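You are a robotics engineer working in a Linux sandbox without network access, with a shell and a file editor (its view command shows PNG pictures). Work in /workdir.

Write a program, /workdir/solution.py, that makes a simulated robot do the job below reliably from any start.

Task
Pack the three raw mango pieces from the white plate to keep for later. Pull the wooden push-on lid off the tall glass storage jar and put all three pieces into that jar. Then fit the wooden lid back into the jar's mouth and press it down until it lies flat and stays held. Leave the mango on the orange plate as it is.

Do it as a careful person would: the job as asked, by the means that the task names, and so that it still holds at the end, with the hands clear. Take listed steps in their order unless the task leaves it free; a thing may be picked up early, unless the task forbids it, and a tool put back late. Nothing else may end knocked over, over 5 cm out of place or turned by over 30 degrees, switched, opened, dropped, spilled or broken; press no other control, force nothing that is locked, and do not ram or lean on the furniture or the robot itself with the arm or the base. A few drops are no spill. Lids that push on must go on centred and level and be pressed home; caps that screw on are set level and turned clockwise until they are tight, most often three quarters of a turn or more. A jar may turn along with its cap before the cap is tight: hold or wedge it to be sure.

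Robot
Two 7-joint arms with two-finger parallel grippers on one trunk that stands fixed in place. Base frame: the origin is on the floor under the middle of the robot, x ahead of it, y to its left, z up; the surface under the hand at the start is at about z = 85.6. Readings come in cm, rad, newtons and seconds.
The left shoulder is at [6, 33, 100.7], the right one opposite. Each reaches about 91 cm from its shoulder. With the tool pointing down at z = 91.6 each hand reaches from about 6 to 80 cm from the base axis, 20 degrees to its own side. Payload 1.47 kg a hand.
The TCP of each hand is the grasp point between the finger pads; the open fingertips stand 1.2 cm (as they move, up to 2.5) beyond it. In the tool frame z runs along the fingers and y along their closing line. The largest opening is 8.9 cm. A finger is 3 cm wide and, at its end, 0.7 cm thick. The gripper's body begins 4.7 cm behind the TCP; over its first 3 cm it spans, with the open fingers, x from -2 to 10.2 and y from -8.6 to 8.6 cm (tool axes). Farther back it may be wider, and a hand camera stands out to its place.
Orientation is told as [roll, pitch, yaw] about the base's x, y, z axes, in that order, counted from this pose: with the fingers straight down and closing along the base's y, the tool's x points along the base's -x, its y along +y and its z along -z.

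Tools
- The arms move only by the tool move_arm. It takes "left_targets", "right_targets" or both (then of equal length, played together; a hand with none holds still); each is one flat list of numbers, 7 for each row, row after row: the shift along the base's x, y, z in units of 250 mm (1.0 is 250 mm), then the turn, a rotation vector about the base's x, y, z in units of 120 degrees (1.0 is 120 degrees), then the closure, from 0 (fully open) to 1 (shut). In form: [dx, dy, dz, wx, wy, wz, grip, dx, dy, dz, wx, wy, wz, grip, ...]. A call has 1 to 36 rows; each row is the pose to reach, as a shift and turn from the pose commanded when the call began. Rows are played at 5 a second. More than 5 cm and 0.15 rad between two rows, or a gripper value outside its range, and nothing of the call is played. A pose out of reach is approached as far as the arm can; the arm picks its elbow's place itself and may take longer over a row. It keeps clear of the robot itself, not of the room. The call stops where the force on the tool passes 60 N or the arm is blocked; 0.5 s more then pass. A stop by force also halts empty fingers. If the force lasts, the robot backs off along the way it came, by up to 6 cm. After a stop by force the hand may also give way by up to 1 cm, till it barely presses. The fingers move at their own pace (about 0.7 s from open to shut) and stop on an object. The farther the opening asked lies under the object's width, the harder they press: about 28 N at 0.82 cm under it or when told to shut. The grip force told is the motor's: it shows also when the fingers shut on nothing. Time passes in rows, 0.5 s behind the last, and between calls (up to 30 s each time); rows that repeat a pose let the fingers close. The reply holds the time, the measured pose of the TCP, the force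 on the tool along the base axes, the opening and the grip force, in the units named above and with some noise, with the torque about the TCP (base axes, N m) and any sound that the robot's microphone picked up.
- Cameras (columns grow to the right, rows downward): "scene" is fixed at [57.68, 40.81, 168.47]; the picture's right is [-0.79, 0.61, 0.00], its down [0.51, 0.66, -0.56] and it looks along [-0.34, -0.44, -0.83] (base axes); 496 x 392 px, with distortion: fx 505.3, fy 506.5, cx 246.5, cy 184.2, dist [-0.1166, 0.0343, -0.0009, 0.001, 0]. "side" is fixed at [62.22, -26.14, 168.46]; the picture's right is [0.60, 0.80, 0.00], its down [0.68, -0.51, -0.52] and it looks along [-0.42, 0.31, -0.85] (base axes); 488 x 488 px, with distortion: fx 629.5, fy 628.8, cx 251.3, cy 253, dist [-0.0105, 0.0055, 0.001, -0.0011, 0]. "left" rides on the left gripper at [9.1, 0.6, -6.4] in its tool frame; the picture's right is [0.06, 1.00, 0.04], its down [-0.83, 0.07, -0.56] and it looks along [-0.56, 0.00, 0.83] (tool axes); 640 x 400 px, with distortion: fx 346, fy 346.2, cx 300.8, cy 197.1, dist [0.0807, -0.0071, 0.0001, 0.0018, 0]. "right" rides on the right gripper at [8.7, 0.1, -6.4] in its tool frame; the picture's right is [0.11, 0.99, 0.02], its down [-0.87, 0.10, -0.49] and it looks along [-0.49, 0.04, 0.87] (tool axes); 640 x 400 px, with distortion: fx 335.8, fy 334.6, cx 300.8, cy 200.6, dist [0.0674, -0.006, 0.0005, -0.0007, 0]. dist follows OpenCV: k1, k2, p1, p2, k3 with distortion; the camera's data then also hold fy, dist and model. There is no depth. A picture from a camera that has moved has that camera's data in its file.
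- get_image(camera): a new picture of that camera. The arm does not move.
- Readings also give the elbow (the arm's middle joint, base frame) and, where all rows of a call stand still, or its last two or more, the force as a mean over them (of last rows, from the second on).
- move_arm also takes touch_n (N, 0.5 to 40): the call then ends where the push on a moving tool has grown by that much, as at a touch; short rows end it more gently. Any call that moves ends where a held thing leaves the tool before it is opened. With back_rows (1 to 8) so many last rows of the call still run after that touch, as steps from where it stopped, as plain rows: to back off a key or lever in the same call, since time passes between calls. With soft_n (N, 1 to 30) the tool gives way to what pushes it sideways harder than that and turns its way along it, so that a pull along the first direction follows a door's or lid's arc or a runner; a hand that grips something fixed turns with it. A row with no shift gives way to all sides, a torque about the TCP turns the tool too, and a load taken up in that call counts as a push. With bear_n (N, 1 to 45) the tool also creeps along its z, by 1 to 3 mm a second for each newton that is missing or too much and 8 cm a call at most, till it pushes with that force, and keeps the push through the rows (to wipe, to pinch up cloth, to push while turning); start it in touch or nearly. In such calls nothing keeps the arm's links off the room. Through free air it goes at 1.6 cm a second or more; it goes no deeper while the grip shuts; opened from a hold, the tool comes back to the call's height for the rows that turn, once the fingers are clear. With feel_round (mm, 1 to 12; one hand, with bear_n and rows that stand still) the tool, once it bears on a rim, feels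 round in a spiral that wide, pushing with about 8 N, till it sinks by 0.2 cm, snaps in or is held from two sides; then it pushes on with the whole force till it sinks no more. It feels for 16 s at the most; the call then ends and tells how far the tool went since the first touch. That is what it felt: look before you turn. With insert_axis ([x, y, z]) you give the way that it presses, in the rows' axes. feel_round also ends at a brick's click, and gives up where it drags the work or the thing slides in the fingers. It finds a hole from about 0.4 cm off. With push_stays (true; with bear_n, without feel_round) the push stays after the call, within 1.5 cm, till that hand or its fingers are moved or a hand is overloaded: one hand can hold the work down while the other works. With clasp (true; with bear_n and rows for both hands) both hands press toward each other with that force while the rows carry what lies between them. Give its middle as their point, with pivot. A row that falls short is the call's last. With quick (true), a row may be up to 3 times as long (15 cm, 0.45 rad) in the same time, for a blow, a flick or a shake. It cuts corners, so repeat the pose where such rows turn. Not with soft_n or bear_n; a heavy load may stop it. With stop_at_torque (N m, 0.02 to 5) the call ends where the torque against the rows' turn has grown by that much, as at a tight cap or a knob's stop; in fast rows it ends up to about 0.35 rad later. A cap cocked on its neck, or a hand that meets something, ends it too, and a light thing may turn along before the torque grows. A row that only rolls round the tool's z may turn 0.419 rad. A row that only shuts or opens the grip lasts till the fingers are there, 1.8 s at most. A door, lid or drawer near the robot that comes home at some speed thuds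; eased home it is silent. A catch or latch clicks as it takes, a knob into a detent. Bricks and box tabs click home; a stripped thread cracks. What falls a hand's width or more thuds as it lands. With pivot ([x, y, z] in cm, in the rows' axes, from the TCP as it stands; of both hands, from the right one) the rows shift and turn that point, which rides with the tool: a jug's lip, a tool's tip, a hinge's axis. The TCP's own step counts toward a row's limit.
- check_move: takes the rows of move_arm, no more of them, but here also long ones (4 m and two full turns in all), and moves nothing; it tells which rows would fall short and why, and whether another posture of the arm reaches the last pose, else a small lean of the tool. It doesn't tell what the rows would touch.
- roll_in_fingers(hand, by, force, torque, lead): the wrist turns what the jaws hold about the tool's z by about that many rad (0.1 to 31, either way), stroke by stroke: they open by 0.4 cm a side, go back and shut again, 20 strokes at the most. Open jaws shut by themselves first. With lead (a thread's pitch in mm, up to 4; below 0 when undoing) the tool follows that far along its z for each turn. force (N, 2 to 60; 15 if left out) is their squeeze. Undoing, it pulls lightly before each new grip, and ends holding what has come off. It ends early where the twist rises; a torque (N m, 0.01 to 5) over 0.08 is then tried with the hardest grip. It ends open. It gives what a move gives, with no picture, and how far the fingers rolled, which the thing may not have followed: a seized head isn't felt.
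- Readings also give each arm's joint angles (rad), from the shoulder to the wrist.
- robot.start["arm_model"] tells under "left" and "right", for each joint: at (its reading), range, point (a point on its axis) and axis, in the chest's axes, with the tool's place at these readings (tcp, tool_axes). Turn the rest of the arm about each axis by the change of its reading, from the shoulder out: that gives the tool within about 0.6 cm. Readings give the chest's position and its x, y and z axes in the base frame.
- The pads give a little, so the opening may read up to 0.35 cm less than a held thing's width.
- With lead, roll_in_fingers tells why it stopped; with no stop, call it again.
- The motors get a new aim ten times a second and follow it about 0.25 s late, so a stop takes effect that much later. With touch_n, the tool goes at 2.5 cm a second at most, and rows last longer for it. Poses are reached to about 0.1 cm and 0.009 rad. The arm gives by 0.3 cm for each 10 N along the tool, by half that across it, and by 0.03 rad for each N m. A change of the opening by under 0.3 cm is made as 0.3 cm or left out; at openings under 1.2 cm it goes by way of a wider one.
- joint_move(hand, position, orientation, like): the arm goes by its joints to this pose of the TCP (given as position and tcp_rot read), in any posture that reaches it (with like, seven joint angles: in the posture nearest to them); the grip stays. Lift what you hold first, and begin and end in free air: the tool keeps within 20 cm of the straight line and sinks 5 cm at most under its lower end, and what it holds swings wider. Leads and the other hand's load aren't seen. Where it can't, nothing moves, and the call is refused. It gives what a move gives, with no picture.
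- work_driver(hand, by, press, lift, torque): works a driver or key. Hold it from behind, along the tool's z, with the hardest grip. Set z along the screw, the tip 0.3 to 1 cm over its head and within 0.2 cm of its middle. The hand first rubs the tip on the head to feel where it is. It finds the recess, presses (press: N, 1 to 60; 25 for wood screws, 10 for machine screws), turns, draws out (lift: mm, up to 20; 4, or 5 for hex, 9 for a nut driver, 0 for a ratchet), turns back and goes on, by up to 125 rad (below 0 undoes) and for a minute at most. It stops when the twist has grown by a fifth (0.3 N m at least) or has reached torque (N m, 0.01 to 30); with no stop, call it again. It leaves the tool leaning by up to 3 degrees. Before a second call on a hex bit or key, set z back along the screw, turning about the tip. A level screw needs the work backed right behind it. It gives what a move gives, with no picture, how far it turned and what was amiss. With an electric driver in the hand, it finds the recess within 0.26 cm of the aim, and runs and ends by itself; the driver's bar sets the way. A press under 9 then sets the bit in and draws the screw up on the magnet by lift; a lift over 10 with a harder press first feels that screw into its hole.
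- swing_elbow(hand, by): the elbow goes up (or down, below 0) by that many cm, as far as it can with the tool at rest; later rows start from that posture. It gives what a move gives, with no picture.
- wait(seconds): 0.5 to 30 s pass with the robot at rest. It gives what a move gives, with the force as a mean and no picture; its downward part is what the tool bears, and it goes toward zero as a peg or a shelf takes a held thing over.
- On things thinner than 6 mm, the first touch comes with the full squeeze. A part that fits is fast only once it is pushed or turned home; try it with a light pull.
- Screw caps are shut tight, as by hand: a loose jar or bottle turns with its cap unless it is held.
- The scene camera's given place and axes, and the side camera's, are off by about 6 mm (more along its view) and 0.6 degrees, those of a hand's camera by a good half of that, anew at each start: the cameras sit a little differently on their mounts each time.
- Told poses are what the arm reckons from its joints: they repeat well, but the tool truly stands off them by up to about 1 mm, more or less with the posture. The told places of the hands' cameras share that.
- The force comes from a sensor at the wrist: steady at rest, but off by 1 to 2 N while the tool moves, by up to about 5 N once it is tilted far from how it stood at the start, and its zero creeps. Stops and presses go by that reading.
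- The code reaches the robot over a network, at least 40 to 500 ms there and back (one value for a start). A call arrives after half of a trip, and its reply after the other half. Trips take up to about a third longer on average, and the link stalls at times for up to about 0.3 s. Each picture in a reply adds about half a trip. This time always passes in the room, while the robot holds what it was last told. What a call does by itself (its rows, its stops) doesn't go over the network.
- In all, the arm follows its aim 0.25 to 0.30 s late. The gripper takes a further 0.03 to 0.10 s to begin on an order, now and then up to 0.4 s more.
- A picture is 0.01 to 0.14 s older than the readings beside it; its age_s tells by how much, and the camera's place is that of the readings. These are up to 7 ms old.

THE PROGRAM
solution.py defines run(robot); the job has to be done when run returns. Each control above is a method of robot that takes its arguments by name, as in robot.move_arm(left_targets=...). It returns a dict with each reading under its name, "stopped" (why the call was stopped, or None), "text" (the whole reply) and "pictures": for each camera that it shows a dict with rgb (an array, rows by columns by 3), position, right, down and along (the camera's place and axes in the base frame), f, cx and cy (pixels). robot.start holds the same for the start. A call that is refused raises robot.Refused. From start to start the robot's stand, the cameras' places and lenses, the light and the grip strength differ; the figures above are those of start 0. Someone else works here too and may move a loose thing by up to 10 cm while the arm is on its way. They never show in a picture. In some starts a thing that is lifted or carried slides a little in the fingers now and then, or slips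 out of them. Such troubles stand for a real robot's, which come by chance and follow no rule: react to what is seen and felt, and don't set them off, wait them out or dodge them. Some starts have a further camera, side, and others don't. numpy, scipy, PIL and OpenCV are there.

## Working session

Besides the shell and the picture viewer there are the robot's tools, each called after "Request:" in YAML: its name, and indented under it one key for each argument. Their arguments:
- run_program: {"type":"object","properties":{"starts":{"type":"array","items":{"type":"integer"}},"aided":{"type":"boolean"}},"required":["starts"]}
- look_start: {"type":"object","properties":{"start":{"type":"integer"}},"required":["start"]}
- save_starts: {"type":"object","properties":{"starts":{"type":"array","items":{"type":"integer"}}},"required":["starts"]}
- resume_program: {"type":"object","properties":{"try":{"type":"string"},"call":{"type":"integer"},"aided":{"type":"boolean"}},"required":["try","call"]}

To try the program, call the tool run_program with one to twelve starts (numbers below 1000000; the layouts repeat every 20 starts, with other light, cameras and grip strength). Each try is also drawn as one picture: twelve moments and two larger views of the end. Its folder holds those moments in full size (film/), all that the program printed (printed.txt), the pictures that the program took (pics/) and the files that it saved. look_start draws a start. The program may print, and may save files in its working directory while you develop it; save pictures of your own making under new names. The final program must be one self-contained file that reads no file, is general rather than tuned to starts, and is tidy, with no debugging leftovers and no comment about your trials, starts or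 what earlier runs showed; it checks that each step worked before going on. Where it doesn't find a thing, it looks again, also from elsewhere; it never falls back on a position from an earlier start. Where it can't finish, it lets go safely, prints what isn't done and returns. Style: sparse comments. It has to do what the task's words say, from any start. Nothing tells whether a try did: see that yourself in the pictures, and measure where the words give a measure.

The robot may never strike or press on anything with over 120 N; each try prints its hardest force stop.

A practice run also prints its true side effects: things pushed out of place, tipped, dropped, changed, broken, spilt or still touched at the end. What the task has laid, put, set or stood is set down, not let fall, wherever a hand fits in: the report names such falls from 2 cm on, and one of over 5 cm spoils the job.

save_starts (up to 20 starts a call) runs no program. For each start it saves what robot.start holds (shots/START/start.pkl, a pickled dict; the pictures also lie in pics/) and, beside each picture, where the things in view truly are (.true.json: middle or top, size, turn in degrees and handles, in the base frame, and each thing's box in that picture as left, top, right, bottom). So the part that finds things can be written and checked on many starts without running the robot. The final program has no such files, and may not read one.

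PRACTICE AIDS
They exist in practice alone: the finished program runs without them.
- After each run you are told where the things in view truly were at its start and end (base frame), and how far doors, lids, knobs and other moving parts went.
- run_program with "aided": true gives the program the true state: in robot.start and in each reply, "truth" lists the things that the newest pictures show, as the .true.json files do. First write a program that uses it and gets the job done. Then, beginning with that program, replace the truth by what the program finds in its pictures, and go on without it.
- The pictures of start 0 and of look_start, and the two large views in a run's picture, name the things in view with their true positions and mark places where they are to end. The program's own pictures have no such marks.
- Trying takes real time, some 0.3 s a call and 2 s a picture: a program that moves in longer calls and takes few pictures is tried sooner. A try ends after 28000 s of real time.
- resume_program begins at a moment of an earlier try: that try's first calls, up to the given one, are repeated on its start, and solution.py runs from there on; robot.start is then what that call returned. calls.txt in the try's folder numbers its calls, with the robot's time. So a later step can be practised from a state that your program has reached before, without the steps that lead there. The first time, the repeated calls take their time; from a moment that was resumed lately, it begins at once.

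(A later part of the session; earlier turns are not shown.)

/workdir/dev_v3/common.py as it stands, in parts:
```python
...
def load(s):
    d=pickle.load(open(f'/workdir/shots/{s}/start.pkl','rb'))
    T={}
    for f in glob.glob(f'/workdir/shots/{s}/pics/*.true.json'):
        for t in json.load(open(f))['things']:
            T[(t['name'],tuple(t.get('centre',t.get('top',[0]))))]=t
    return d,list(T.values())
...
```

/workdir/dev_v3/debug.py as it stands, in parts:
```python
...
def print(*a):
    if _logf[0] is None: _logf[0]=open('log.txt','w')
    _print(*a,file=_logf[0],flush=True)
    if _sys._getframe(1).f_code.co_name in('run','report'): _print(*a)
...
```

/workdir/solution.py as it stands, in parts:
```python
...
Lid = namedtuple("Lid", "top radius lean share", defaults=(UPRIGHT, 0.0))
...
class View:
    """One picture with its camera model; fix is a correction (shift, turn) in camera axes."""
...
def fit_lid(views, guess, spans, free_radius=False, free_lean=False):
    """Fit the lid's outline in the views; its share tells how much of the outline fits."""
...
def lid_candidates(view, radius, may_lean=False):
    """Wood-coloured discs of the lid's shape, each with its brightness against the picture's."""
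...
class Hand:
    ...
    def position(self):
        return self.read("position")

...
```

Request:
run_program:
  starts: [610,611,612,613,614,615,616,617,618,619,661,669]

```text
start 610: the program ran to its end; ended at 248 s after 143 calls; force stops 0; side effects: none; picture: runs/050_start610/film.png
truly, at the start (base frame, cm): glass storage jar middle [38.5, 2.6, 92.4], turned -89.0 degrees; raw mango piece middle [36.5, -15.1, 88.1], turned -106.0 degrees; raw mango piece middle [37.5, -22.7, 87.9], turned -106.0 degrees; raw mango piece middle [31.0, -19.8, 87.9], turned -106.0 degrees; lid middle [38.5, 2.6, 98.5], turned -89.0 degrees; raw mango piece middle [53.7, 14.5, 88.6], turned 89.0 degrees; raw mango piece middle [52.8, 13.5, 87.8], turned -76.0 degrees; raw mango piece middle [54.8, 12.4, 88.6], turned 105.0 degrees; raw mango piece middle [52.8, 15.5, 87.8], turned 108.0 degrees; raw mango piece middle [54.1, 10.9, 87.8], turned -126.0 degrees; raw mango piece middle [55.4, 10.4, 88.4], turned -157.0 degrees; raw mango piece middle [53.9, 13.9, 87.6], turned -72.0 degrees; raw mango piece middle [53.2, 17.6, 87.7], turned 59.0 degrees; raw mango piece middle [55.0, 16.0, 88.4], turned -21.0 degrees; raw mango piece middle [54.1, 15.3, 87.7], turned 174.0 degrees; raw mango piece middle [55.0, 12.7, 87.6], turned -129.0 degrees
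truly, at the end (base frame, cm): glass storage jar middle [38.5, 2.6, 92.4], turned -88.0 degrees; raw mango piece middle [39.5, 2.2, 87.9], turned -61.0 degrees; raw mango piece middle [35.6, 3.0, 87.8], turned -40.0 degrees; raw mango piece middle [37.0, 1.7, 87.8], turned -66.0 degrees; lid middle [38.5, 2.6, 98.5], turned -92.0 degrees; side plate middle [35.5, -18.9, 87.7], turned -106.0 degrees; raw mango piece middle [53.7, 14.5, 88.6], turned 89.0 degrees; raw mango piece middle [52.8, 13.5, 87.8], turned -76.0 degrees; raw mango piece middle [52.8, 15.5, 87.8], turned 108.0 degrees; raw mango piece middle [54.8, 12.4, 88.6], turned 105.0 degrees; raw mango piece middle [53.2, 17.6, 87.7], turned 59.0 degrees; raw mango piece middle [53.9, 13.9, 87.6], turned -72.0 degrees; raw mango piece middle [54.1, 10.9, 87.8], turned -126.0 degrees; raw mango piece middle [54.1, 15.3, 87.7], turned 174.0 degrees; raw mango piece middle [55.0, 16.0, 88.4], turned -21.0 degrees; raw mango piece middle [55.4, 10.4, 88.4], turned -157.0 degrees
The mango is packed and the lid is home.

start 611: the program ran to its end; ended at 262 s after 144 calls; force stops 0; side effects: none; picture: runs/050_start611/film.png
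truly, at the start (base frame, cm): glass storage jar middle [35.0, 11.7, 91.2], turned -69.0 degrees; raw mango piece middle [33.7, -8.8, 86.8], turned -76.0 degrees; raw mango piece middle [38.3, -15.0, 86.7], turned -76.0 degrees; raw mango piece middle [31.3, -15.6, 86.7], turned -76.0 degrees; lid middle [35.0, 11.7, 97.2], turned -69.0 degrees; raw mango piece middle [50.3, 22.5, 87.3], turned 92.0 degrees; raw mango piece middle [51.5, 20.5, 87.3], turned 108.0 degrees; raw mango piece middle [49.5, 21.5, 86.6], turned -73.0 degrees; raw mango piece middle [49.3, 23.5, 86.6], turned 112.0 degrees; raw mango piece middle [52.3, 18.5, 87.2], turned -153.0 degrees; raw mango piece middle [50.9, 18.9, 86.5], turned -123.0 degrees; raw mango piece middle [50.6, 21.9, 86.4], turned -69.0 degrees; raw mango piece middle [51.5, 24.1, 87.1], turned -18.0 degrees; raw mango piece middle [50.7, 23.3, 86.5], turned 177.0 degrees; raw mango piece middle [49.7, 25.5, 86.5], turned 62.0 degrees; raw mango piece middle [53.0, 22.6, 87.3], turned 3.0 degrees
truly, at the end (base frame, cm): glass storage jar middle [34.9, 11.6, 91.2], turned -69.0 degrees; raw mango piece middle [36.7, 11.0, 86.7], turned -116.0 degrees; raw mango piece middle [33.0, 11.0, 86.6], turned -53.0 degrees; raw mango piece middle [32.9, 13.7, 86.6], turned 19.0 degrees; lid middle [34.9, 11.6, 97.2], turned -70.0 degrees; side plate middle [34.7, -12.7, 86.5], turned -76.0 degrees; raw mango piece middle [50.3, 22.5, 87.3], turned 92.0 degrees; raw mango piece middle [49.3, 23.5, 86.6], turned 112.0 degrees; raw mango piece middle [49.5, 21.5, 86.6], turned -73.0 degrees; raw mango piece middle [49.7, 25.5, 86.5], turned 62.0 degrees; raw mango piece middle [51.5, 20.5, 87.3], turned 108.0 degrees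; raw mango piece middle [50.6, 21.9, 86.4], turned -69.0 degrees; raw mango piece middle [50.7, 23.3, 86.5], turned 177.0 degrees; raw mango piece middle [51.5, 24.1, 87.1], turned -18.0 degrees; raw mango piece middle [50.9, 18.9, 86.5], turned -123.0 degrees; raw mango piece middle [51.0, 25.3, 86.5], turned 124.0 degrees
The mango is packed and the lid is home.

start 612: the program ran to its end; ended at 306 s after 143 calls; force stops 0; side effects: none; picture: runs/050_start612/film.png
truly, at the start (base frame, cm): glass storage jar middle [40.1, 8.8, 90.7], turned -96.0 degrees; raw mango piece middle [38.1, -13.1, 86.3], turned -79.0 degrees; raw mango piece middle [42.4, -19.5, 86.2], turned -79.0 degrees; raw mango piece middle [35.3, -19.8, 86.2], turned -79.0 degrees; lid middle [40.1, 8.8, 96.7], turned -96.0 degrees; side plate middle [38.9, -17.1, 86.0], turned -79.0 degrees; raw mango piece middle [55.8, 20.3, 86.8], turned 93.0 degrees; pickle jar lid middle [62.3, -19.6, 94.5], turned -98.0 degrees; raw mango piece middle [55.0, 19.2, 86.0], turned -72.0 degrees; raw mango piece middle [54.8, 21.2, 86.1], turned 112.0 degrees; raw mango piece middle [57.0, 18.2, 86.8], turned 109.0 degrees; raw mango piece middle [56.4, 16.7, 86.0], turned -123.0 degrees; raw mango piece middle [57.8, 16.3, 86.6], turned -153.0 degrees; raw mango piece middle [56.0, 19.7, 85.9], turned -69.0 degrees; raw mango piece middle [55.1, 23.3, 86.0], turned 63.0 degrees; raw mango piece middle [56.1, 21.1, 86.0], turned 178.0 degrees
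truly, at the end (base frame, cm): glass storage jar middle [40.1, 8.8, 90.7], turned -96.0 degrees; raw mango piece middle [40.4, 8.7, 86.2], turned -84.0 degrees; raw mango piece middle [37.7, 9.2, 85.9], turned 80.0 degrees; raw mango piece middle [39.3, 8.8, 86.2], turned -90.0 degrees; lid middle [40.1, 8.8, 96.7], turned -90.0 degrees; side plate middle [38.9, -17.0, 86.0], turned -79.0 degrees; raw mango piece middle [55.8, 20.3, 86.8], turned 93.0 degrees; raw mango piece middle [54.8, 21.2, 86.1], turned 112.0 degrees; raw mango piece middle [55.0, 19.2, 86.0], turned -72.0 degrees; raw mango piece middle [55.1, 23.3, 86.0], turned 63.0 degrees; raw mango piece middle [57.0, 18.2, 86.8], turned 109.0 degrees; raw mango piece middle [56.0, 19.7, 85.9], turned -69.0 degrees; raw mango piece middle [56.1, 21.1, 86.0], turned 178.0 degrees; raw mango piece middle [56.4, 16.7, 86.0], turned -123.0 degrees; raw mango piece middle [56.9, 21.9, 86.6], turned -17.0 degrees; raw mango piece middle [56.5, 23.0, 86.0], turned 125.0 degrees
The mango is packed and the lid is home.

start 613: the program ran to its end; ended at 300 s after 144 calls; force stops 0; side effects: none; picture: runs/050_start613/film.png
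truly, at the start (base frame, cm): glass storage jar middle [35.2, -3.4, 92.6], turned -81.0 degrees; raw mango piece middle [32.5, -21.9, 88.2], turned -111.0 degrees; raw mango piece middle [32.8, -29.6, 88.0], turned -111.0 degrees; raw mango piece middle [26.6, -26.2, 88.0], turned -111.0 degrees; lid middle [35.2, -3.4, 98.6], turned -81.0 degrees; raw mango piece middle [52.5, 5.0, 88.7], turned 101.0 degrees; raw mango piece middle [53.0, 2.9, 88.5], turned -161.0 degrees; raw mango piece middle [51.6, 7.2, 88.7], turned 85.0 degrees; raw mango piece middle [51.8, 3.5, 87.9], turned -131.0 degrees; raw mango piece middle [54.3, 6.9, 88.6], turned -3.0 degrees; raw mango piece middle [55.5, 6.0, 88.7], turned 156.0 degrees; raw mango piece middle [50.7, 6.2, 87.9], turned -80.0 degrees; raw mango piece middle [54.0, 0.6, 88.0], turned -18.0 degrees; raw mango piece middle [54.4, 8.8, 88.9], turned -117.0 degrees; raw mango piece middle [53.0, 8.6, 88.5], turned -25.0 degrees; side plate middle [31.1, -25.7, 87.9], turned -111.0 degrees
truly, at the end (base frame, cm): glass storage jar middle [35.2, -3.4, 92.6], turned -85.0 degrees; raw mango piece middle [35.0, -3.7, 88.1], turned -121.0 degrees; raw mango piece middle [34.7, -1.4, 87.8], turned 22.0 degrees; raw mango piece middle [33.9, -2.7, 88.1], turned -18.0 degrees; lid middle [35.2, -3.4, 98.6], turned -81.0 degrees; side plate middle [31.1, -25.7, 87.9], turned -111.0 degrees; raw mango piece middle [51.6, 7.2, 88.7], turned 85.0 degrees; raw mango piece middle [50.7, 6.2, 87.9], turned -80.0 degrees; raw mango piece middle [50.8, 8.2, 88.0], turned 104.0 degrees; raw mango piece middle [52.5, 5.0, 88.7], turned 101.0 degrees; raw mango piece middle [51.4, 10.2, 87.8], turned 55.0 degrees; raw mango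 piece middle [51.8, 6.5, 87.8], turned -76.0 degrees; raw mango piece middle [51.8, 3.5, 87.9], turned -131.0 degrees; raw mango piece middle [52.1, 7.9, 87.8], turned 170.0 degrees; raw mango piece middle [53.0, 8.6, 88.5], turned -25.0 degrees; raw mango piece middle [53.0, 2.9, 88.5], turned -161.0 degrees
The mango is packed and the lid is home.

start 614: the program ran to its end; ended at 254 s after 143 calls; force stops 0; side effects: none; picture: runs/050_start614/film.png
truly, at the start (base frame, cm): glass storage jar middle [39.3, -1.8, 91.3], turned -76.0 degrees; raw mango piece middle [35.8, -20.6, 86.9], turned -97.0 degrees; raw mango piece middle [38.0, -28.0, 86.7], turned -97.0 degrees; raw mango piece middle [31.1, -26.2, 86.8], turned -97.0 degrees; lid middle [39.3, -1.8, 97.3], turned -76.0 degrees; side plate middle [35.3, -24.6, 86.6], turned -97.0 degrees; pickle jar lid middle [55.5, -30.7, 95.1], turned -63.0 degrees; raw mango piece middle [55.0, 8.3, 87.4], turned 86.0 degrees; raw mango piece middle [54.1, 7.4, 86.6], turned -79.0 degrees; pickle jar middle [55.5, -30.7, 90.5], turned -63.0 degrees; raw mango piece middle [54.2, 9.3, 86.7], turned 105.0 degrees; raw mango piece middle [56.0, 6.1, 87.4], turned 102.0 degrees; raw mango piece middle [55.2, 4.7, 86.6], turned -130.0 degrees; raw mango piece middle [54.7, 11.4, 86.5], turned 56.0 degrees; raw mango piece middle [55.2, 7.7, 86.5], turned -76.0 degrees; raw mango piece middle [56.5, 4.1, 87.2], turned -160.0 degrees
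truly, at the end (base frame, cm): glass storage jar middle [39.3, -1.8, 91.3], turned -77.0 degrees; raw mango piece middle [40.7, -2.8, 86.8], turned -102.0 degrees; raw mango piece middle [37.0, -1.2, 86.5], turned -105.0 degrees; raw mango piece middle [38.6, -2.0, 86.6], turned -75.0 degrees; lid middle [39.3, -1.8, 97.3], turned -70.0 degrees; side plate middle [35.3, -24.6, 86.6], turned -97.0 degrees; raw mango piece middle [55.0, 8.3, 87.4], turned 86.0 degrees; raw mango piece middle [54.2, 9.3, 86.7], turned 105.0 degrees; raw mango piece middle [54.1, 7.4, 86.6], turned -79.0 degrees; raw mango piece middle [56.0, 6.1, 87.4], turned 102.0 degrees; raw mango piece middle [54.7, 11.4, 86.5], turned 56.0 degrees; raw mango piece middle [55.2, 7.7, 86.5], turned -76.0 degrees; raw mango piece middle [55.5, 9.1, 86.5], turned 171.0 degrees; raw mango piece middle [55.2, 4.7, 86.6], turned -130.0 degrees; raw mango piece middle [56.4, 9.8, 87.2], turned -24.0 degrees; raw mango piece middle [56.5, 4.1, 87.2], turned -160.0 degrees
The mango is packed and the lid is home.

start 615: the program ran to its end; ended at 309 s after 151 calls; force stops 0; side effects: none; picture: runs/050_start615/film.png
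truly, at the start (base frame, cm): glass storage jar middle [69.9, 6.4, 92.3], turned -79.0 degrees; raw mango piece middle [66.8, -12.3, 88.0], turned -79.0 degrees; raw mango piece middle [71.1, -18.7, 87.8], turned -79.0 degrees; raw mango piece middle [64.0, -19.0, 87.8], turned -79.0 degrees; lid middle [69.9, 6.4, 98.3], turned -79.0 degrees
truly, at the end (base frame, cm): glass storage jar middle [69.9, 6.6, 92.3], turned -79.0 degrees; raw mango piece middle [70.3, 6.4, 87.8], turned -79.0 degrees; raw mango piece middle [67.8, 8.2, 87.5], turned 92.0 degrees; raw mango piece middle [67.5, 6.2, 87.7], turned 18.0 degrees; lid middle [69.9, 6.6, 98.3], turned -78.0 degrees; side plate middle [67.6, -16.3, 87.6], turned -79.0 degrees; raw mango piece middle [84.4, 18.2, 87.7], turned 109.0 degrees; raw mango piece middle [84.4, 16.2, 87.7], turned -76.0 degrees; raw mango piece middle [84.8, 20.2, 87.6], turned 59.0 degrees; raw mango piece middle [86.4, 15.1, 88.4], turned 106.0 degrees; raw mango piece middle [85.5, 16.6, 87.5], turned -72.0 degrees; raw mango piece middle [85.8, 13.6, 87.7], turned -126.0 degrees; raw mango piece middle [86.6, 18.7, 88.3], turned -21.0 degrees; raw mango piece middle [87.1, 13.1, 88.3], turned -156.0 degrees; raw mango piece middle [86.1, 19.9, 87.6], turned 122.0 degrees; raw mango piece middle [86.6, 15.4, 87.5], turned -128.0 degrees
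The mango is packed and the lid is home.

start 616: the program ran to its end; ended at 261 s after 145 calls; force stops 0; side effects: none; picture: runs/050_start616/film.png
truly, at the start (base frame, cm): glass storage jar middle [53.1, 8.5, 92.0], turned -98.0 degrees; raw mango piece middle [49.4, -11.6, 87.6], turned -84.0 degrees; raw mango piece middle [53.1, -18.3, 87.5], turned -84.0 degrees; raw mango piece middle [46.0, -18.0, 87.5], turned -84.0 degrees; lid middle [53.1, 8.5, 98.0], turned -98.0 degrees; side plate middle [49.8, -15.6, 87.3], turned -84.0 degrees; raw mango piece middle [69.4, 18.5, 88.1], turned 86.0 degrees; raw mango piece middle [68.5, 19.5, 87.4], turned 106.0 degrees; raw mango piece middle [68.5, 17.5, 87.4], turned -79.0 degrees; raw mango piece middle [69.1, 21.5, 87.3], turned 56.0 degrees; raw mango piece middle [70.4, 16.3, 88.1], turned 103.0 degrees; raw mango piece middle [69.6, 17.8, 87.2], turned -75.0 degrees; raw mango piece middle [69.8, 19.2, 87.3], turned 171.0 degrees; raw mango piece middle [70.7, 19.9, 87.9], turned -24.0 degrees; raw mango piece middle [69.7, 14.8, 87.3], turned -129.0 degrees; raw mango piece middle [70.4, 21.1, 87.3], turned 119.0 degrees
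truly, at the end (base frame, cm): glass storage jar middle [53.1, 8.5, 92.0], turned -97.0 degrees; raw mango piece middle [53.8, 7.5, 87.5], turned -35.0 degrees; raw mango piece middle [53.0, 9.3, 87.3], turned -36.0 degrees; raw mango piece middle [52.0, 6.2, 87.4], turned 80.0 degrees; lid middle [53.1, 8.5, 98.0], turned -99.0 degrees; side plate middle [49.8, -15.6, 87.3], turned -84.0 degrees; raw mango piece middle [68.5, 17.5, 87.4], turned -79.0 degrees; raw mango piece middle [68.5, 19.5, 87.4], turned 106.0 degrees; raw mango piece middle [69.4, 18.5, 88.1], turned 86.0 degrees; pickle jar lid middle [71.6, -21.3, 95.9], turned -88.0 degrees; raw mango piece middle [69.1, 21.5, 87.3], turned 56.0 degrees; raw mango piece middle [70.4, 16.3, 88.1], turned 103.0 degrees; raw mango piece middle [69.6, 17.8, 87.2], turned -75.0 degrees; raw mango piece middle [69.7, 14.8, 87.3], turned -129.0 degrees; raw mango piece middle [69.8, 19.2, 87.3], turned 171.0 degrees; raw mango piece middle [70.7, 19.9, 87.9], turned -24.0 degrees
The mango is packed and the lid is home.

start 617: the program ran to its end; ended at 255 s after 146 calls; force stops 0; side effects: none; picture: runs/050_start617/film.png
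truly, at the start (base frame, cm): glass storage jar middle [36.9, 5.5, 91.9], turned -78.0 degrees; raw mango piece middle [35.6, -12.2, 87.5], turned -70.0 degrees; raw mango piece middle [40.8, -17.9, 87.4], turned -70.0 degrees; raw mango piece middle [33.9, -19.3, 87.4], turned -70.0 degrees; lid middle [36.9, 5.5, 97.9], turned -78.0 degrees; side plate middle [37.0, -16.0, 87.2], turned -70.0 degrees; pickle jar lid middle [57.1, -19.6, 95.7], turned -48.0 degrees; pickle jar middle [57.1, -19.6, 91.1], turned -48.0 degrees; mixing spoon middle [53.2, -2.7, 87.1], turned -40.0 degrees; raw mango piece middle [51.2, 19.2, 88.0], turned 94.0 degrees; raw mango piece middle [52.5, 17.2, 88.0], turned 111.0 degrees; raw mango piece middle [50.4, 18.1, 87.2], turned -71.0 degrees; kitchen scale tare button middle [49.2, -46.9, 88.1], slid to -0.0 (shut 0.0, open 0.2); raw mango piece middle [52.0, 15.7, 87.2], turned -121.0 degrees; raw mango piece middle [53.3, 15.3, 87.8], turned -151.0 degrees; raw mango piece middle [50.2, 20.1, 87.3], turned 114.0 degrees
truly, at the end (base frame, cm): glass storage jar middle [36.8, 5.4, 91.9], turned -79.0 degrees; raw mango piece middle [37.6, 5.1, 87.4], turned -71.0 degrees; raw mango piece middle [35.1, 7.5, 87.2], turned -15.0 degrees; raw mango piece middle [33.9, 5.3, 87.4], turned 55.0 degrees; lid middle [36.8, 5.4, 97.9], turned -78.0 degrees; side plate middle [37.0, -16.0, 87.2], turned -70.0 degrees; raw mango piece middle [51.2, 19.2, 88.0], turned 94.0 degrees; raw mango piece middle [50.4, 18.1, 87.2], turned -71.0 degrees; raw mango piece middle [50.2, 20.1, 87.3], turned 114.0 degrees; raw mango piece middle [52.5, 17.2, 88.0], turned 111.0 degrees; raw mango piece middle [52.0, 15.7, 87.2], turned -121.0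 degrees; raw mango piece middle [50.4, 22.2, 87.1], turned 64.0 degrees; raw mango piece middle [51.5, 18.6, 87.1], turned -67.0 degrees; raw mango piece middle [51.5, 20.0, 87.1], turned 179.0 degrees; raw mango piece middle [52.3, 20.9, 87.8], turned -16.0 degrees; raw mango piece middle [53.3, 15.3, 87.8], turned -151.0 degrees
truly, parts that move: kitchen scale tare button slides from 0 (shut) to 2 (open) mm: -0 at the start, -0 to -0 on the way, -0 at the end
The mango is packed and the lid is home.

start 618: the program ran to its end; ended at 259 s after 145 calls; force stops 0; side effects: none; picture: runs/050_start618/film.png
truly, at the start (base frame, cm): glass storage jar middle [39.5, 4.8, 91.4], turned -89.0 degrees; raw mango piece middle [39.4, -15.4, 87.0], turned -96.0 degrees; raw mango piece middle [41.5, -22.8, 86.9], turned -96.0 degrees; raw mango piece middle [34.7, -20.9, 86.9], turned -96.0 degrees; lid middle [39.5, 4.8, 97.4], turned -89.0 degrees; side plate middle [38.9, -19.4, 86.7], turned -96.0 degrees
truly, at the end (base frame, cm): glass storage jar middle [39.5, 4.8, 91.4], turned -88.0 degrees; raw mango piece middle [41.5, 4.3, 86.7], turned -79.0 degrees; raw mango piece middle [39.9, 4.4, 86.7], turned -104.0 degrees; raw mango piece middle [37.2, 2.6, 86.8], turned -43.0 degrees; lid middle [39.5, 4.8, 97.4], turned -90.0 degrees; side plate middle [38.9, -19.4, 86.7], turned -96.0 degrees; raw mango piece middle [55.6, 17.6, 87.5], turned 92.0 degrees; raw mango piece middle [54.8, 16.5, 86.7], turned -73.0 degrees; raw mango piece middle [54.7, 18.5, 86.8], turned 111.0 degrees; raw mango piece middle [56.8, 15.5, 87.5], turned 108.0 degrees; raw mango piece middle [55.0, 20.6, 86.7], turned 62.0 degrees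; raw mango piece middle [55.9, 16.9, 86.6], turned -69.0 degrees; raw mango piece middle [56.2, 14.0, 86.7], turned -124.0 degrees; raw mango piece middle [56.0, 18.4, 86.7], turned 177.0 degrees; raw mango piece middle [56.8, 19.1, 87.3], turned -18.0 degrees; raw mango piece middle [57.6, 13.5, 87.3], turned -154.0 degrees
truly, parts that move: kitchen scale tare button slides from 0 (shut) to 2 (open) mm: -0 at the start, -0 to -0 on the way, -0 at the end
The mango is packed and the lid is home.

start 619: the program ran to its end; ended at 308 s after 147 calls; force stops 0; side effects: none; picture: runs/050_start619/film.png
truly, at the start (base frame, cm): glass storage jar middle [40.4, 7.5, 92.5], turned -73.0 degrees; raw mango piece middle [38.4, -9.5, 88.1], turned -97.0 degrees; raw mango piece middle [40.5, -16.9, 87.9], turned -97.0 degrees; raw mango piece middle [33.7, -15.0, 88.0], turned -97.0 degrees; lid middle [40.4, 7.5, 98.5], turned -73.0 degrees; side plate middle [37.9, -13.5, 87.8], turned -97.0 degrees; pickle jar lid middle [59.2, -19.3, 96.3], turned -99.0 degrees
truly, at the end (base frame, cm): glass storage jar middle [40.4, 7.5, 92.5], turned -73.0 degrees; raw mango piece middle [40.9, 4.8, 88.0], turned -122.0 degrees; raw mango piece middle [40.6, 8.1, 87.8], turned -111.0 degrees; raw mango piece middle [37.9, 5.8, 87.6], turned -26.0 degrees; lid middle [40.4, 7.5, 98.5], turned -73.0 degrees; side plate middle [38.0, -13.5, 87.8], turned -97.0 degrees; raw mango piece middle [55.4, 20.2, 88.6], turned 92.0 degrees; raw mango piece middle [54.5, 19.2, 87.8], turned -73.0 degrees; raw mango piece middle [54.4, 21.1, 87.9], turned 111.0 degrees; raw mango piece middle [56.5, 18.1, 88.6], turned 108.0 degrees; raw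 mango piece middle [54.7, 23.2, 87.7], turned 62.0 degrees; raw mango piece middle [55.6, 19.6, 87.7], turned -69.0 degrees; raw mango piece middle [56.0, 16.6, 87.8], turned -123.0 degrees; raw mango piece middle [55.7, 21.0, 87.7], turned 177.0 degrees; raw mango piece middle [56.5, 21.8, 88.4], turned -18.0 degrees; raw mango piece middle [57.3, 16.2, 88.4], turned -154.0 degrees
truly, parts that move: kitchen scale tare button slides from 0 (shut) to 2 (open) mm: -0 at the start, -0 to -0 on the way, -0 at the end
The mango is packed and the lid is home.

start 661: the program ran to its end; ended at 274 s after 142 calls; force stops 0; side effects: none; picture: runs/050_start661/film.png
truly, at the start (base frame, cm): glass storage jar middle [58.2, 4.7, 91.1], turned -93.0 degrees; raw mango piece middle [55.2, -17.2, 86.7], turned -77.0 degrees; raw mango piece middle [59.7, -23.4, 86.6], turned -77.0 degrees; raw mango piece middle [52.6, -23.9, 86.6], turned -77.0 degrees; lid middle [58.2, 4.7, 97.1], turned -93.0 degrees; side plate middle [56.1, -21.1, 86.4], turned -77.0 degrees
truly, at the end (base frame, cm): glass storage jar middle [58.3, 4.8, 91.1], turned -91.0 degrees; raw mango piece middle [59.2, 4.6, 86.6], turned -51.0 degrees; raw mango piece middle [56.9, 4.0, 86.5], turned -52.0 degrees; raw mango piece middle [55.4, 4.5, 86.7], turned 143.0 degrees; lid middle [58.3, 4.8, 97.1], turned -92.0 degrees; side plate middle [56.1, -21.1, 86.4], turned -77.0 degrees; raw mango piece middle [73.2, 16.1, 87.2], turned 92.0 degrees; raw mango piece middle [72.3, 17.1, 86.5], turned 112.0 degrees; raw mango piece middle [72.4, 15.1, 86.5], turned -73.0 degrees; raw mango piece middle [72.6, 19.1, 86.4], turned 62.0 degrees; raw mango piece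 middle [74.4, 14.1, 87.2], turned 108.0 degrees; pickle jar lid middle [77.8, -22.8, 95.0], turned -141.0 degrees; raw mango piece middle [73.5, 15.5, 86.3], turned -69.0 degrees; raw mango piece middle [73.8, 12.5, 86.4], turned -123.0 degrees; raw mango piece middle [73.6, 16.9, 86.4], turned 177.0 degrees; raw mango piece middle [74.4, 17.7, 87.0], turned -18.0 degrees
truly, parts that move: kitchen scale tare button slides from 0 (shut) to 2 (open) mm: -0 at the start, -0 to -0 on the way, -0 at the end
The mango is packed and the lid is home.

start 669: the program ran to its end; ended at 280 s after 156 calls; force stops 0; side effects: none; picture: runs/050_start669/film.png
truly, at the start (base frame, cm): glass storage jar middle [38.0, 8.2, 91.2], turned -92.0 degrees; raw mango piece middle [37.4, -10.8, 86.8], turned -103.0 degrees; raw mango piece middle [38.8, -18.4, 86.7], turned -103.0 degrees; raw mango piece middle [32.2, -15.8, 86.7], turned -103.0 degrees; lid middle [38.0, 8.2, 97.2], turned -92.0 degrees; raw mango piece middle [52.3, 20.0, 87.3], turned 95.0 degrees; raw mango piece middle [51.3, 20.8, 86.6], turned 115.0 degrees; raw mango piece middle [51.5, 18.9, 86.5], turned -70.0 degrees; raw mango piece middle [53.6, 18.0, 87.3], turned 111.0 degrees; pickle jar lid middle [59.2, -20.5, 95.0], turned -34.0 degrees; raw mango piece middle [51.5, 22.9, 86.4], turned 65.0 degrees; raw mango piece middle [53.4, 21.6, 87.1], turned -15.0 degrees; raw mango piece middle [52.6, 19.4, 86.4], turned -66.0 degrees; raw mango piece middle [53.1, 16.4, 86.5], turned -120.0 degrees; raw mango piece middle [52.6, 20.8, 86.4], turned 180.0 degrees; raw mango piece middle [54.5, 16.0, 87.1], turned -151.0 degrees
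truly, at the end (base frame, cm): glass storage jar middle [38.0, 8.3, 91.2], turned -92.0 degrees; raw mango piece middle [39.6, 6.0, 86.7], turned -61.0 degrees; raw mango piece middle [36.3, 10.5, 86.5], turned -67.0 degrees; raw mango piece middle [38.6, 7.8, 86.6], turned -106.0 degrees; lid middle [38.0, 8.3, 97.2], turned -91.0 degrees; side plate middle [36.6, -14.7, 86.5], turned -103.0 degrees; raw mango piece middle [52.3, 20.0, 87.3], turned 95.0 degrees; raw mango piece middle [51.3, 20.8, 86.6], turned 115.0 degrees; raw mango piece middle [51.5, 18.9, 86.5], turned -70.0 degrees; raw mango piece middle [51.5, 22.9, 86.4], turned 65.0 degrees; raw mango piece middle [53.6, 18.0, 87.3], turned 111.0 degrees; raw mango piece middle [52.6, 19.4, 86.4], turned -66.0 degrees; raw mango piece middle [52.6, 20.8, 86.4], turned 180.0 degrees; raw mango piece middle [53.4, 21.6, 87.1], turned -15.0 degrees; raw mango piece middle [53.1, 16.4, 86.5], turned -120.0 degrees; raw mango piece middle [52.9, 22.7, 86.4], turned 127.0 degrees
The mango is packed and the lid is home.
```

View /workdir/runs/050_start669/film.png

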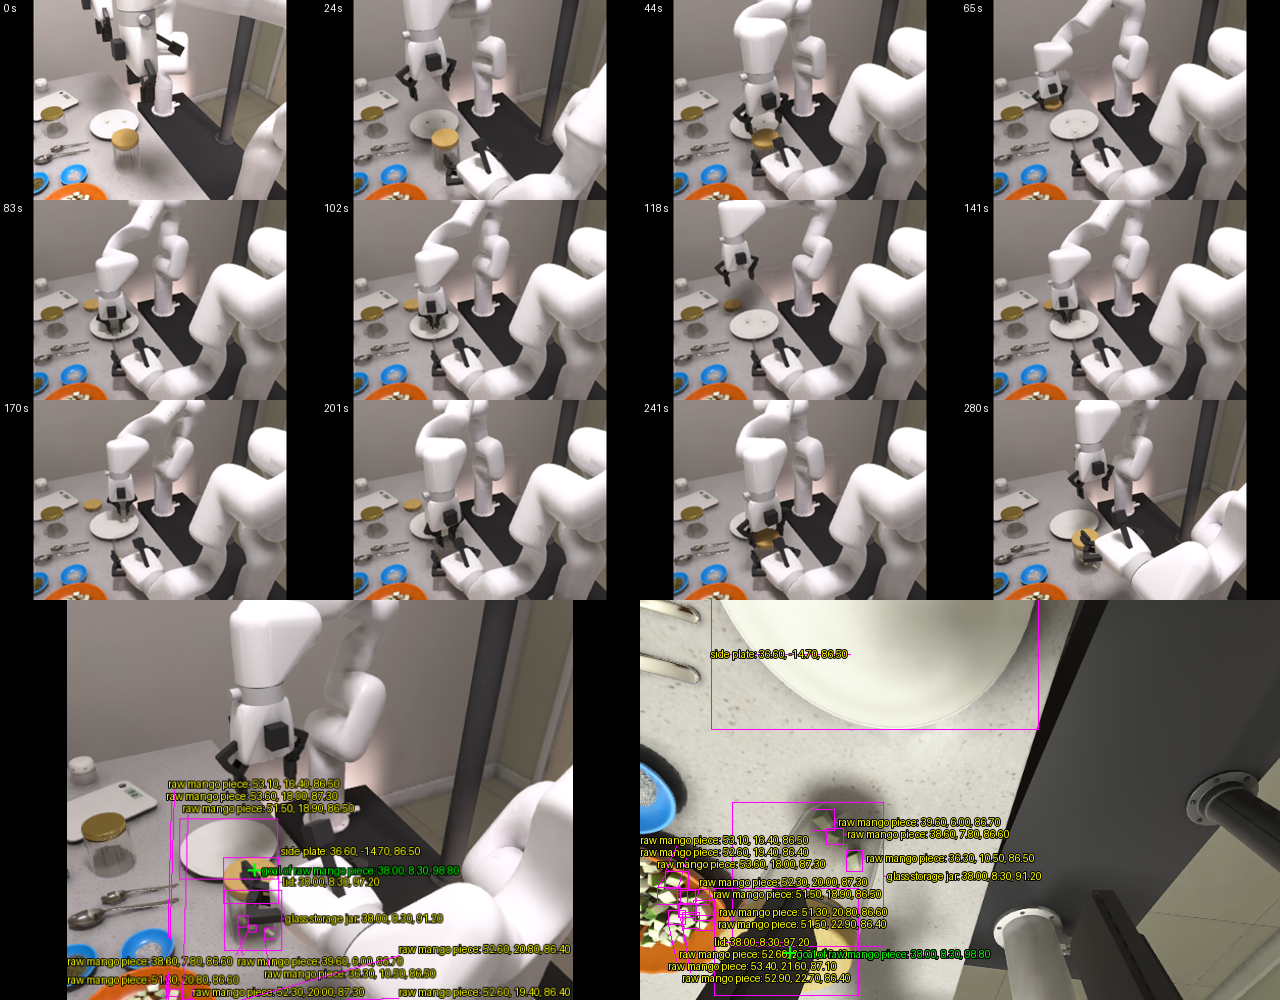

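```bash
cd /workdir/runs; ls 050_start669 050_start669/pics; cut -c1-220 050_start669/calls.txt
```

```text
050_start669:
calls.txt
film
film.png
pics
printed.txt
solution.py

050_start669/pics:
000_left.json
000_left.png
000_right.json
000_right.png
000_scene.json
000_scene.png
000_side.json
000_side.png
008_right.json
008_right.png
013_left.json
013_left.png
014_right.json
014_right.png
017_right.json
017_right.png
022_right.json
022_right.png
024_right.json
024_right.png
028_right.json
028_right.png
033_right.json
033_right.png
043_right.json
043_right.png
046_right.json
046_right.png
050_right.json
050_right.png
081_right.json
081_right.png
083_right.json
083_right.png
087_right.json
087_right.png
111_right.json
111_right.png
113_right.json
113_right.png
117_right.json
117_right.png
139_right.json
139_right.png
142_right.json
142_right.png
150_right.json
150_right.png
157_right.json
157_right.png
159_right.json
159_right.png
166_right.json
166_right.png
173_right.json
173_right.png
183_right.json
183_right.png
1 4.0 s move_arm
2 7.3 s move_arm
3 12.2 s move_arm
4 15.3 s move_arm
5 17.8 s move_arm
6 18.0 s get_image
7 19.9 s swing_elbow
8 23.8 s move_arm
9 27.4 s move_arm
10 27.6 s get_image
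11 27.9 s get_image
12 30.6 s move_arm
13 30.8 s get_image
14 34.1 s move_arm
15 35.4 s move_arm
16 38.1 s move_arm
17 38.3 s get_image
18 40.4 s move_arm
19 40.6 s get_image
20 43.9 s move_arm
21 45.8 s move_arm
22 46.0 s get_image
23 48.0 s move_arm
24 50.4 s move_arm
25 52.2 s move_arm
26 52.4 s get_image
27 54.9 s move_arm
28 58.4 s move_arm
29 60.3 s move_arm
30 64.6 s move_arm
31 65.9 s move_arm
32 67.4 s move_arm
33 68.8 s move_arm
34 69.0 s get_image
35 70.8 s move_arm
36 71.0 s get_image
37 72.7 s move_arm
38 76.8 s move_arm
39 77.0 s get_image
40 79.1 s move_arm
41 82.9 s move_arm
42 83.8 s move_arm
43 85.1 s move_arm
44 86.4 s move_arm
45 87.7 s move_arm
46 89.1 s move_arm
47 90.4 s move_arm
48 92.1 s move_arm
49 93.6 s move_arm
50 95.3 s move_arm
51 97.1 s move_arm
52 98.8 s move_arm
53 100.3 s move_arm
54 101.6 s move_arm
55 102.9 s move_arm
56 104.5 s move_arm
57 105.8 s move_arm
58 110.5 s move_arm
59 111.8 s move_arm
60 113.2 s move_arm
61 114.5 s move_arm
62 115.4 s move_arm
63 118.3 s move_arm
64 118.5 s get_image
65 120.7 s move_arm
66 120.8 s get_image
67 122.6 s move_arm
68 126.7 s move_arm
69 126.9 s get_image
70 129.0 s move_arm
71 132.7 s move_arm
72 133.7 s move_arm
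73 135.0 s move_arm
74 136.3 s move_arm
75 137.6 s move_arm
76 139.3 s move_arm
77 141.1 s move_arm
78 142.8 s move_arm
79 144.1 s move_arm
80 145.6 s move_arm
81 147.1 s move_arm
82 148.4 s move_arm
83 153.1 s move_arm
84 154.4 s move_arm
85 155.8 s move_arm
86 157.1 s move_arm
87 158.8 s move_arm
88 161.7 s move_arm
89 161.9 s get_image
90 164.2 s move_arm
91 164.4 s get_image
92 166.2 s move_arm
93 170.3 s move_arm
94 170.5 s get_image
95 172.6 s move_arm
96 176.3 s move_arm
97 178.0 s move_arm
98 179.3 s move_arm
99 180.8 s move_arm
100 182.6 s move_arm
101 184.3 s move_arm
102 186.0 s move_arm
103 187.3 s move_arm
104 188.6 s move_arm
105 190.3 s move_arm
106 191.6 s move_arm
107 196.3 s move_arm
108 197.7 s move_arm
109 199.0 s move_arm
110 200.7 s move_arm
111 201.6 s move_arm
112 203.9 s move_arm
113 204.1 s get_image
114 205.7 s move_arm
115 211.0 s move_arm
116 211.2 s get_image
117 213.3 s move_arm
118 215.8 s move_arm
119 217.7 s move_arm
120 220.0 s move_arm
121 221.3 s move_arm
122 224.2 s move_arm
123 224.4 s get_image
124 226.7 s move_arm
125 229.5 s move_arm
126 230.8 s move_arm
127 232.1 s move_arm
128 234.8 s move_arm
129 235.0 s get_image
130 236.1 s move_arm
131 236.3 s get_image
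132 238.4 s move_arm
133 240.7 s move_arm
134 242.6 s move_arm
135 244.9 s move_arm
136 245.8 s move_arm
137 246.0 s get_image
138 248.1 s move_arm
139 251.9 s move_arm
140 253.2 s move_arm
141 254.9 s move_arm
142 257.6 s move_arm
143 257.8 s get_image
144 259.3 s move_arm
145 260.8 s move_arm
146 263.2 s move_arm
147 265.9 s move_arm
148 268.7 s move_arm
149 270.0 s move_arm
150 271.5 s move_arm
151 273.2 s move_arm
152 273.4 s get_image
153 275.2 s move_arm
154 276.6 s move_arm
155 278.7 s move_arm
156 280.4 s move_arm
```

```bash
cd /workdir; python3 - <<'E'
from PIL import Image, ImageDraw
names=['150','157','159','166','173','183']
W,H=640,400
im=Image.new('RGB',(W*2,H*3))
for i,n in enumerate(names):
    p=Image.open(f'runs/050_start669/pics/{n}_right.png').convert('RGB')
    ImageDraw.Draw(p).text((5,5),n,fill=(255,0,0))
    im.paste(p,((i%2)*W,(i//2)*H))
im.save('/tmp/m669.png')
E
for d in runs/050_*; do echo -n "$d: "; grep -c get_image $d/calls.txt; done
```

```text
runs/050_start610: 22
runs/050_start611: 22
runs/050_start612: 22
runs/050_start613: 22
runs/050_start614: 22
runs/050_start615: 24
runs/050_start616: 22
runs/050_start617: 22
runs/050_start618: 22
runs/050_start619: 22
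runs/050_start661: 22
runs/050_start669: 25
```

View /tmp/m669.png

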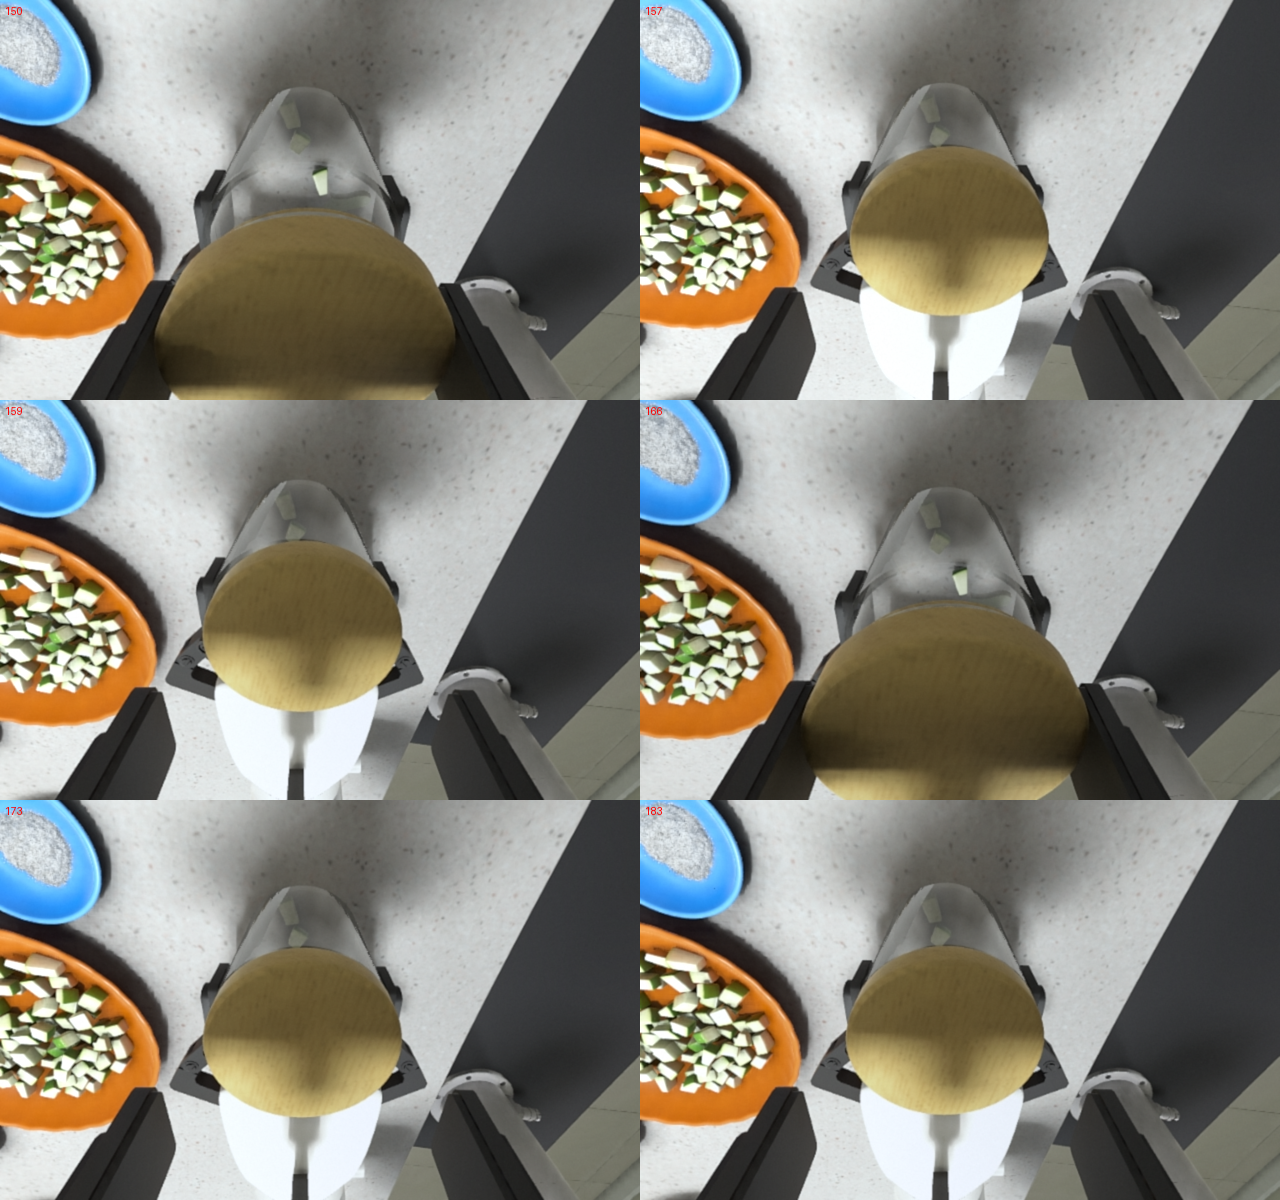

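```bash
cd /workdir; cat runs/050_start669/pics/157_right.json; echo; python3 - <<'E'
import json, numpy as np, pickle, os
from PIL import Image
import solution as S
d='runs/050_start669/pics/'
def pic(n):
    j=json.load(open(d+n+'.json')); j['rgb']=np.array(Image.open(d+n+'.png').convert('RGB')); return j
for n in ['028','157','159','173','183']:
    v=S.View(pic(n+'_right'))
    c=S.lid_candidates(v,4.24)
    l=S.fit_lid([v],S.Lid(c[0][0].top,4.24),(14,6,3,3))
    l2=S.fit_lid([v],S.Lid(c[0][0].top,4.24),(14,6,3,3),free_lean=True)
    print(n,v.position.round(2),l.top.round(2),round(l.share,2),'| lean',l2.lean.round(1),l2.top.round(2))
for n in ['033','150','166']:
    v=S.View(pic(n+'_right'))
    print(n,v.position.round(2),[(c[0].top.round(2),(c[0].top-v.position).round(2),round(c[0].share,2)) for c in S.lid_candidates(v,4.24)])
E
```

```text
{"position": [40.15, -1.0, 109.79], "right": [-0.969, -0.242, 0.05], "down": [-0.1816, 0.8347, 0.5199], "along": [-0.1675, 0.4947, -0.8528], "f": 317.7, "cx": 320.6, "cy": 192.0, "fy": 318.0, "dist": [0.0795, -0.019, 0.0006, 0.0012, 0], "model": "radial", "age_s": 0.016}
028 [ 40.12  -0.87 109.87] [121.68 112.57  -1.91] 0.79 | lean [-22.6  18.4   0. ] [123.66 114.89  -4.88]
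157 [ 40.15  -1.   109.79] [121.87 113.49  -1.96] 0.77 | lean [-17.8  12.5   0. ] [123.79 115.93  -4.98]
159 [ 39.8   -0.87 109.89] [124.27 114.6   -3.94] 0.82 | lean [-24.2  19.9   0. ] [123.51 112.92  -2.87]
173 [ 40.03  -1.   109.84] [122.37 113.6   -2.39] 0.8 | lean [-22.9  17.9   0. ] [123.35 114.48  -3.89]
183 [ 40.24  -1.   109.71] [121.87 113.85  -2.02] 0.75 | lean [-22.5  18.5   0. ] [123.21 115.31  -4.11]
033 [ 40.11  -0.96 105.18] [(array([118.79, 106.97,  22.32]), array([ 78.68, 107.93, -82.86]), np.float64(0.76)), (array([115.24,  97.82,  -2.08]), array([  75.13,   98.78, -107.26]), np.float64(0.86)), (array([143.04, 120.26, -20.38]), array([ 102.93,  121.22, -125.56]), np.float64(0.9)), (array([38.05,  7.93, 99.59]), array([-2.06,  8.89, -5.59]), np.float64(0.77))]
150 [ 39.99  -0.98 108.47] [(array([123.98, 115.34,   1.8 ]), array([  83.99,  116.32, -106.67]), np.float64(0.74)), (array([ 37.95,   7.84, 103.26]), array([-2.04,  8.82, -5.21]), np.float64(0.78))]
166 [ 40.16  -0.99 108.47] [(array([127.68, 122.09,  -4.31]), array([  87.52,  123.08, -112.78]), np.float64(0.79)), (array([ 38.04,   7.87, 102.83]), array([-2.12,  8.86, -5.64]), np.float64(0.78))]
```

```bash
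cd /workdir; python3 - <<'E'
import json, numpy as np
from PIL import Image
import solution as S
d='runs/050_start669/pics/'
def pic(n):
    j=json.load(open(d+n+'.json')); j['rgb']=np.array(Image.open(d+n+'.png').convert('RGB')); return j
for n in ['028','157','159','173','183']:
    v=S.View(pic(n+'_right'))
    g=S.Lid(np.array([38.0,8.0,98.7]),4.24)
    l=S.fit_lid([v],g,(24,14,6,3,3))
    l2=S.fit_lid([v],l,(6,3,3),free_lean=True)
    print(n,l.top.round(2),round(l.share,2),'| lean',l2.lean.round(1),l2.top.round(2))
E
rm -rf __pycache__
```

```text
028 [38.05  7.99 99.39] 0.91 | lean [-0.5 -0.1  0. ] [38.06  8.   99.39]
157 [37.82  8.01 99.51] 0.87 | lean [-0.6 -0.3  0. ] [37.83  8.01 99.51]
159 [37.78  8.   99.52] 0.87 | lean [-0.7 -0.2  0. ] [37.8   8.   99.52]
173 [38.01  8.05 99.48] 0.89 | lean [-0.6 -0.1  0. ] [38.03  8.05 99.48]
183 [38.06  8.07 99.39] 0.9 | lean [-0.4 -0.4  0. ] [38.07  8.07 99.4 ]
```

```bash
cd /workdir; python3 - <<'E'
import json, glob, numpy as np
from PIL import Image, ImageDraw
import solution as S
lids={610:(38.5,2.6,98.5),611:(35,11.7,97.2),612:(40.1,8.8,96.7),613:(35.2,-3.4,98.6),614:(39.3,-1.8,97.3),615:None,
616:(53.1,8.5,98),617:(36.9,5.5,97.9),618:(39.5,4.8,97.4),619:(40.4,7.5,98.5),661:(58.2,4.7,97.1),669:(38,8.2,97.2)}
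def pic(p):
    j=json.load(open(p[:-4]+'.json')); j['rgb']=np.array(Image.open(p).convert('RGB')); return j
sheet=Image.new('RGB',(4*400,3*250))
for k,s in enumerate(lids):
    ps=sorted(glob.glob(f'runs/050_start{s}/pics/*_right.png'))
    last=S.View(pic(ps[-1]))
    first=min((S.View(pic(p)) for p in ps[1:11]),key=lambda v:np.linalg.norm(v.position-last.position))
    out=[]
    for v in (first,last):
        c=[l for l,_ in S.lid_candidates(v,4.24) if 94<l.top[2]<104][0]
        l=S.fit_lid([v],c,(14,6,3,3)); out.append((l,S.fit_lid([v],l,(6,3,3),free_lean=True).lean))
    d=out[1][0].top-out[0][0].top
    print(s,'lid end minus start: xy %.2f z %+.2f lean %.1f deg'%(np.hypot(*d[:2]),d[2],np.linalg.norm(out[1][1]-out[0][1])))
    im=Image.open(ps[-1]).convert('RGB').resize((400,250)); ImageDraw.Draw(im).text((4,4),str(s),fill=(255,0,0))
    sheet.paste(im,((k%4)*400,(k//4)*250))
sheet.save('/tmp/ends.png')
E
rm -rf __pycache__; md5sum solution.py runs/050_start669/solution.py; grep -nE "open\(|truth|pickle\.|imwrite|\.save\(" solution.py
```

```text
610 lid end minus start: xy 0.05 z +0.01 lean 0.2 deg
611 lid end minus start: xy 0.04 z +0.01 lean 0.2 deg
612 lid end minus start: xy 0.01 z +0.02 lean 0.3 deg
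613 lid end minus start: xy 0.02 z -0.01 lean 1.1 deg
614 lid end minus start: xy 0.07 z -0.03 lean 0.3 deg
615 lid end minus start: xy 0.21 z +0.01 lean 0.2 deg
616 lid end minus start: xy 0.09 z +0.02 lean 0.1 deg
617 lid end minus start: xy 0.07 z -0.00 lean 0.1 deg
618 lid end minus start: xy 0.07 z +0.02 lean 0.3 deg
619 lid end minus start: xy 0.01 z -0.01 lean 0.1 deg
661 lid end minus start: xy 0.18 z -0.01 lean 0.3 deg
669 lid end minus start: xy 0.08 z -0.00 lean 0.2 deg
bd11a90c703ab1820abe65dde9027ef1  solution.py
bd11a90c703ab1820abe65dde9027ef1  runs/050_start669/solution.py
```

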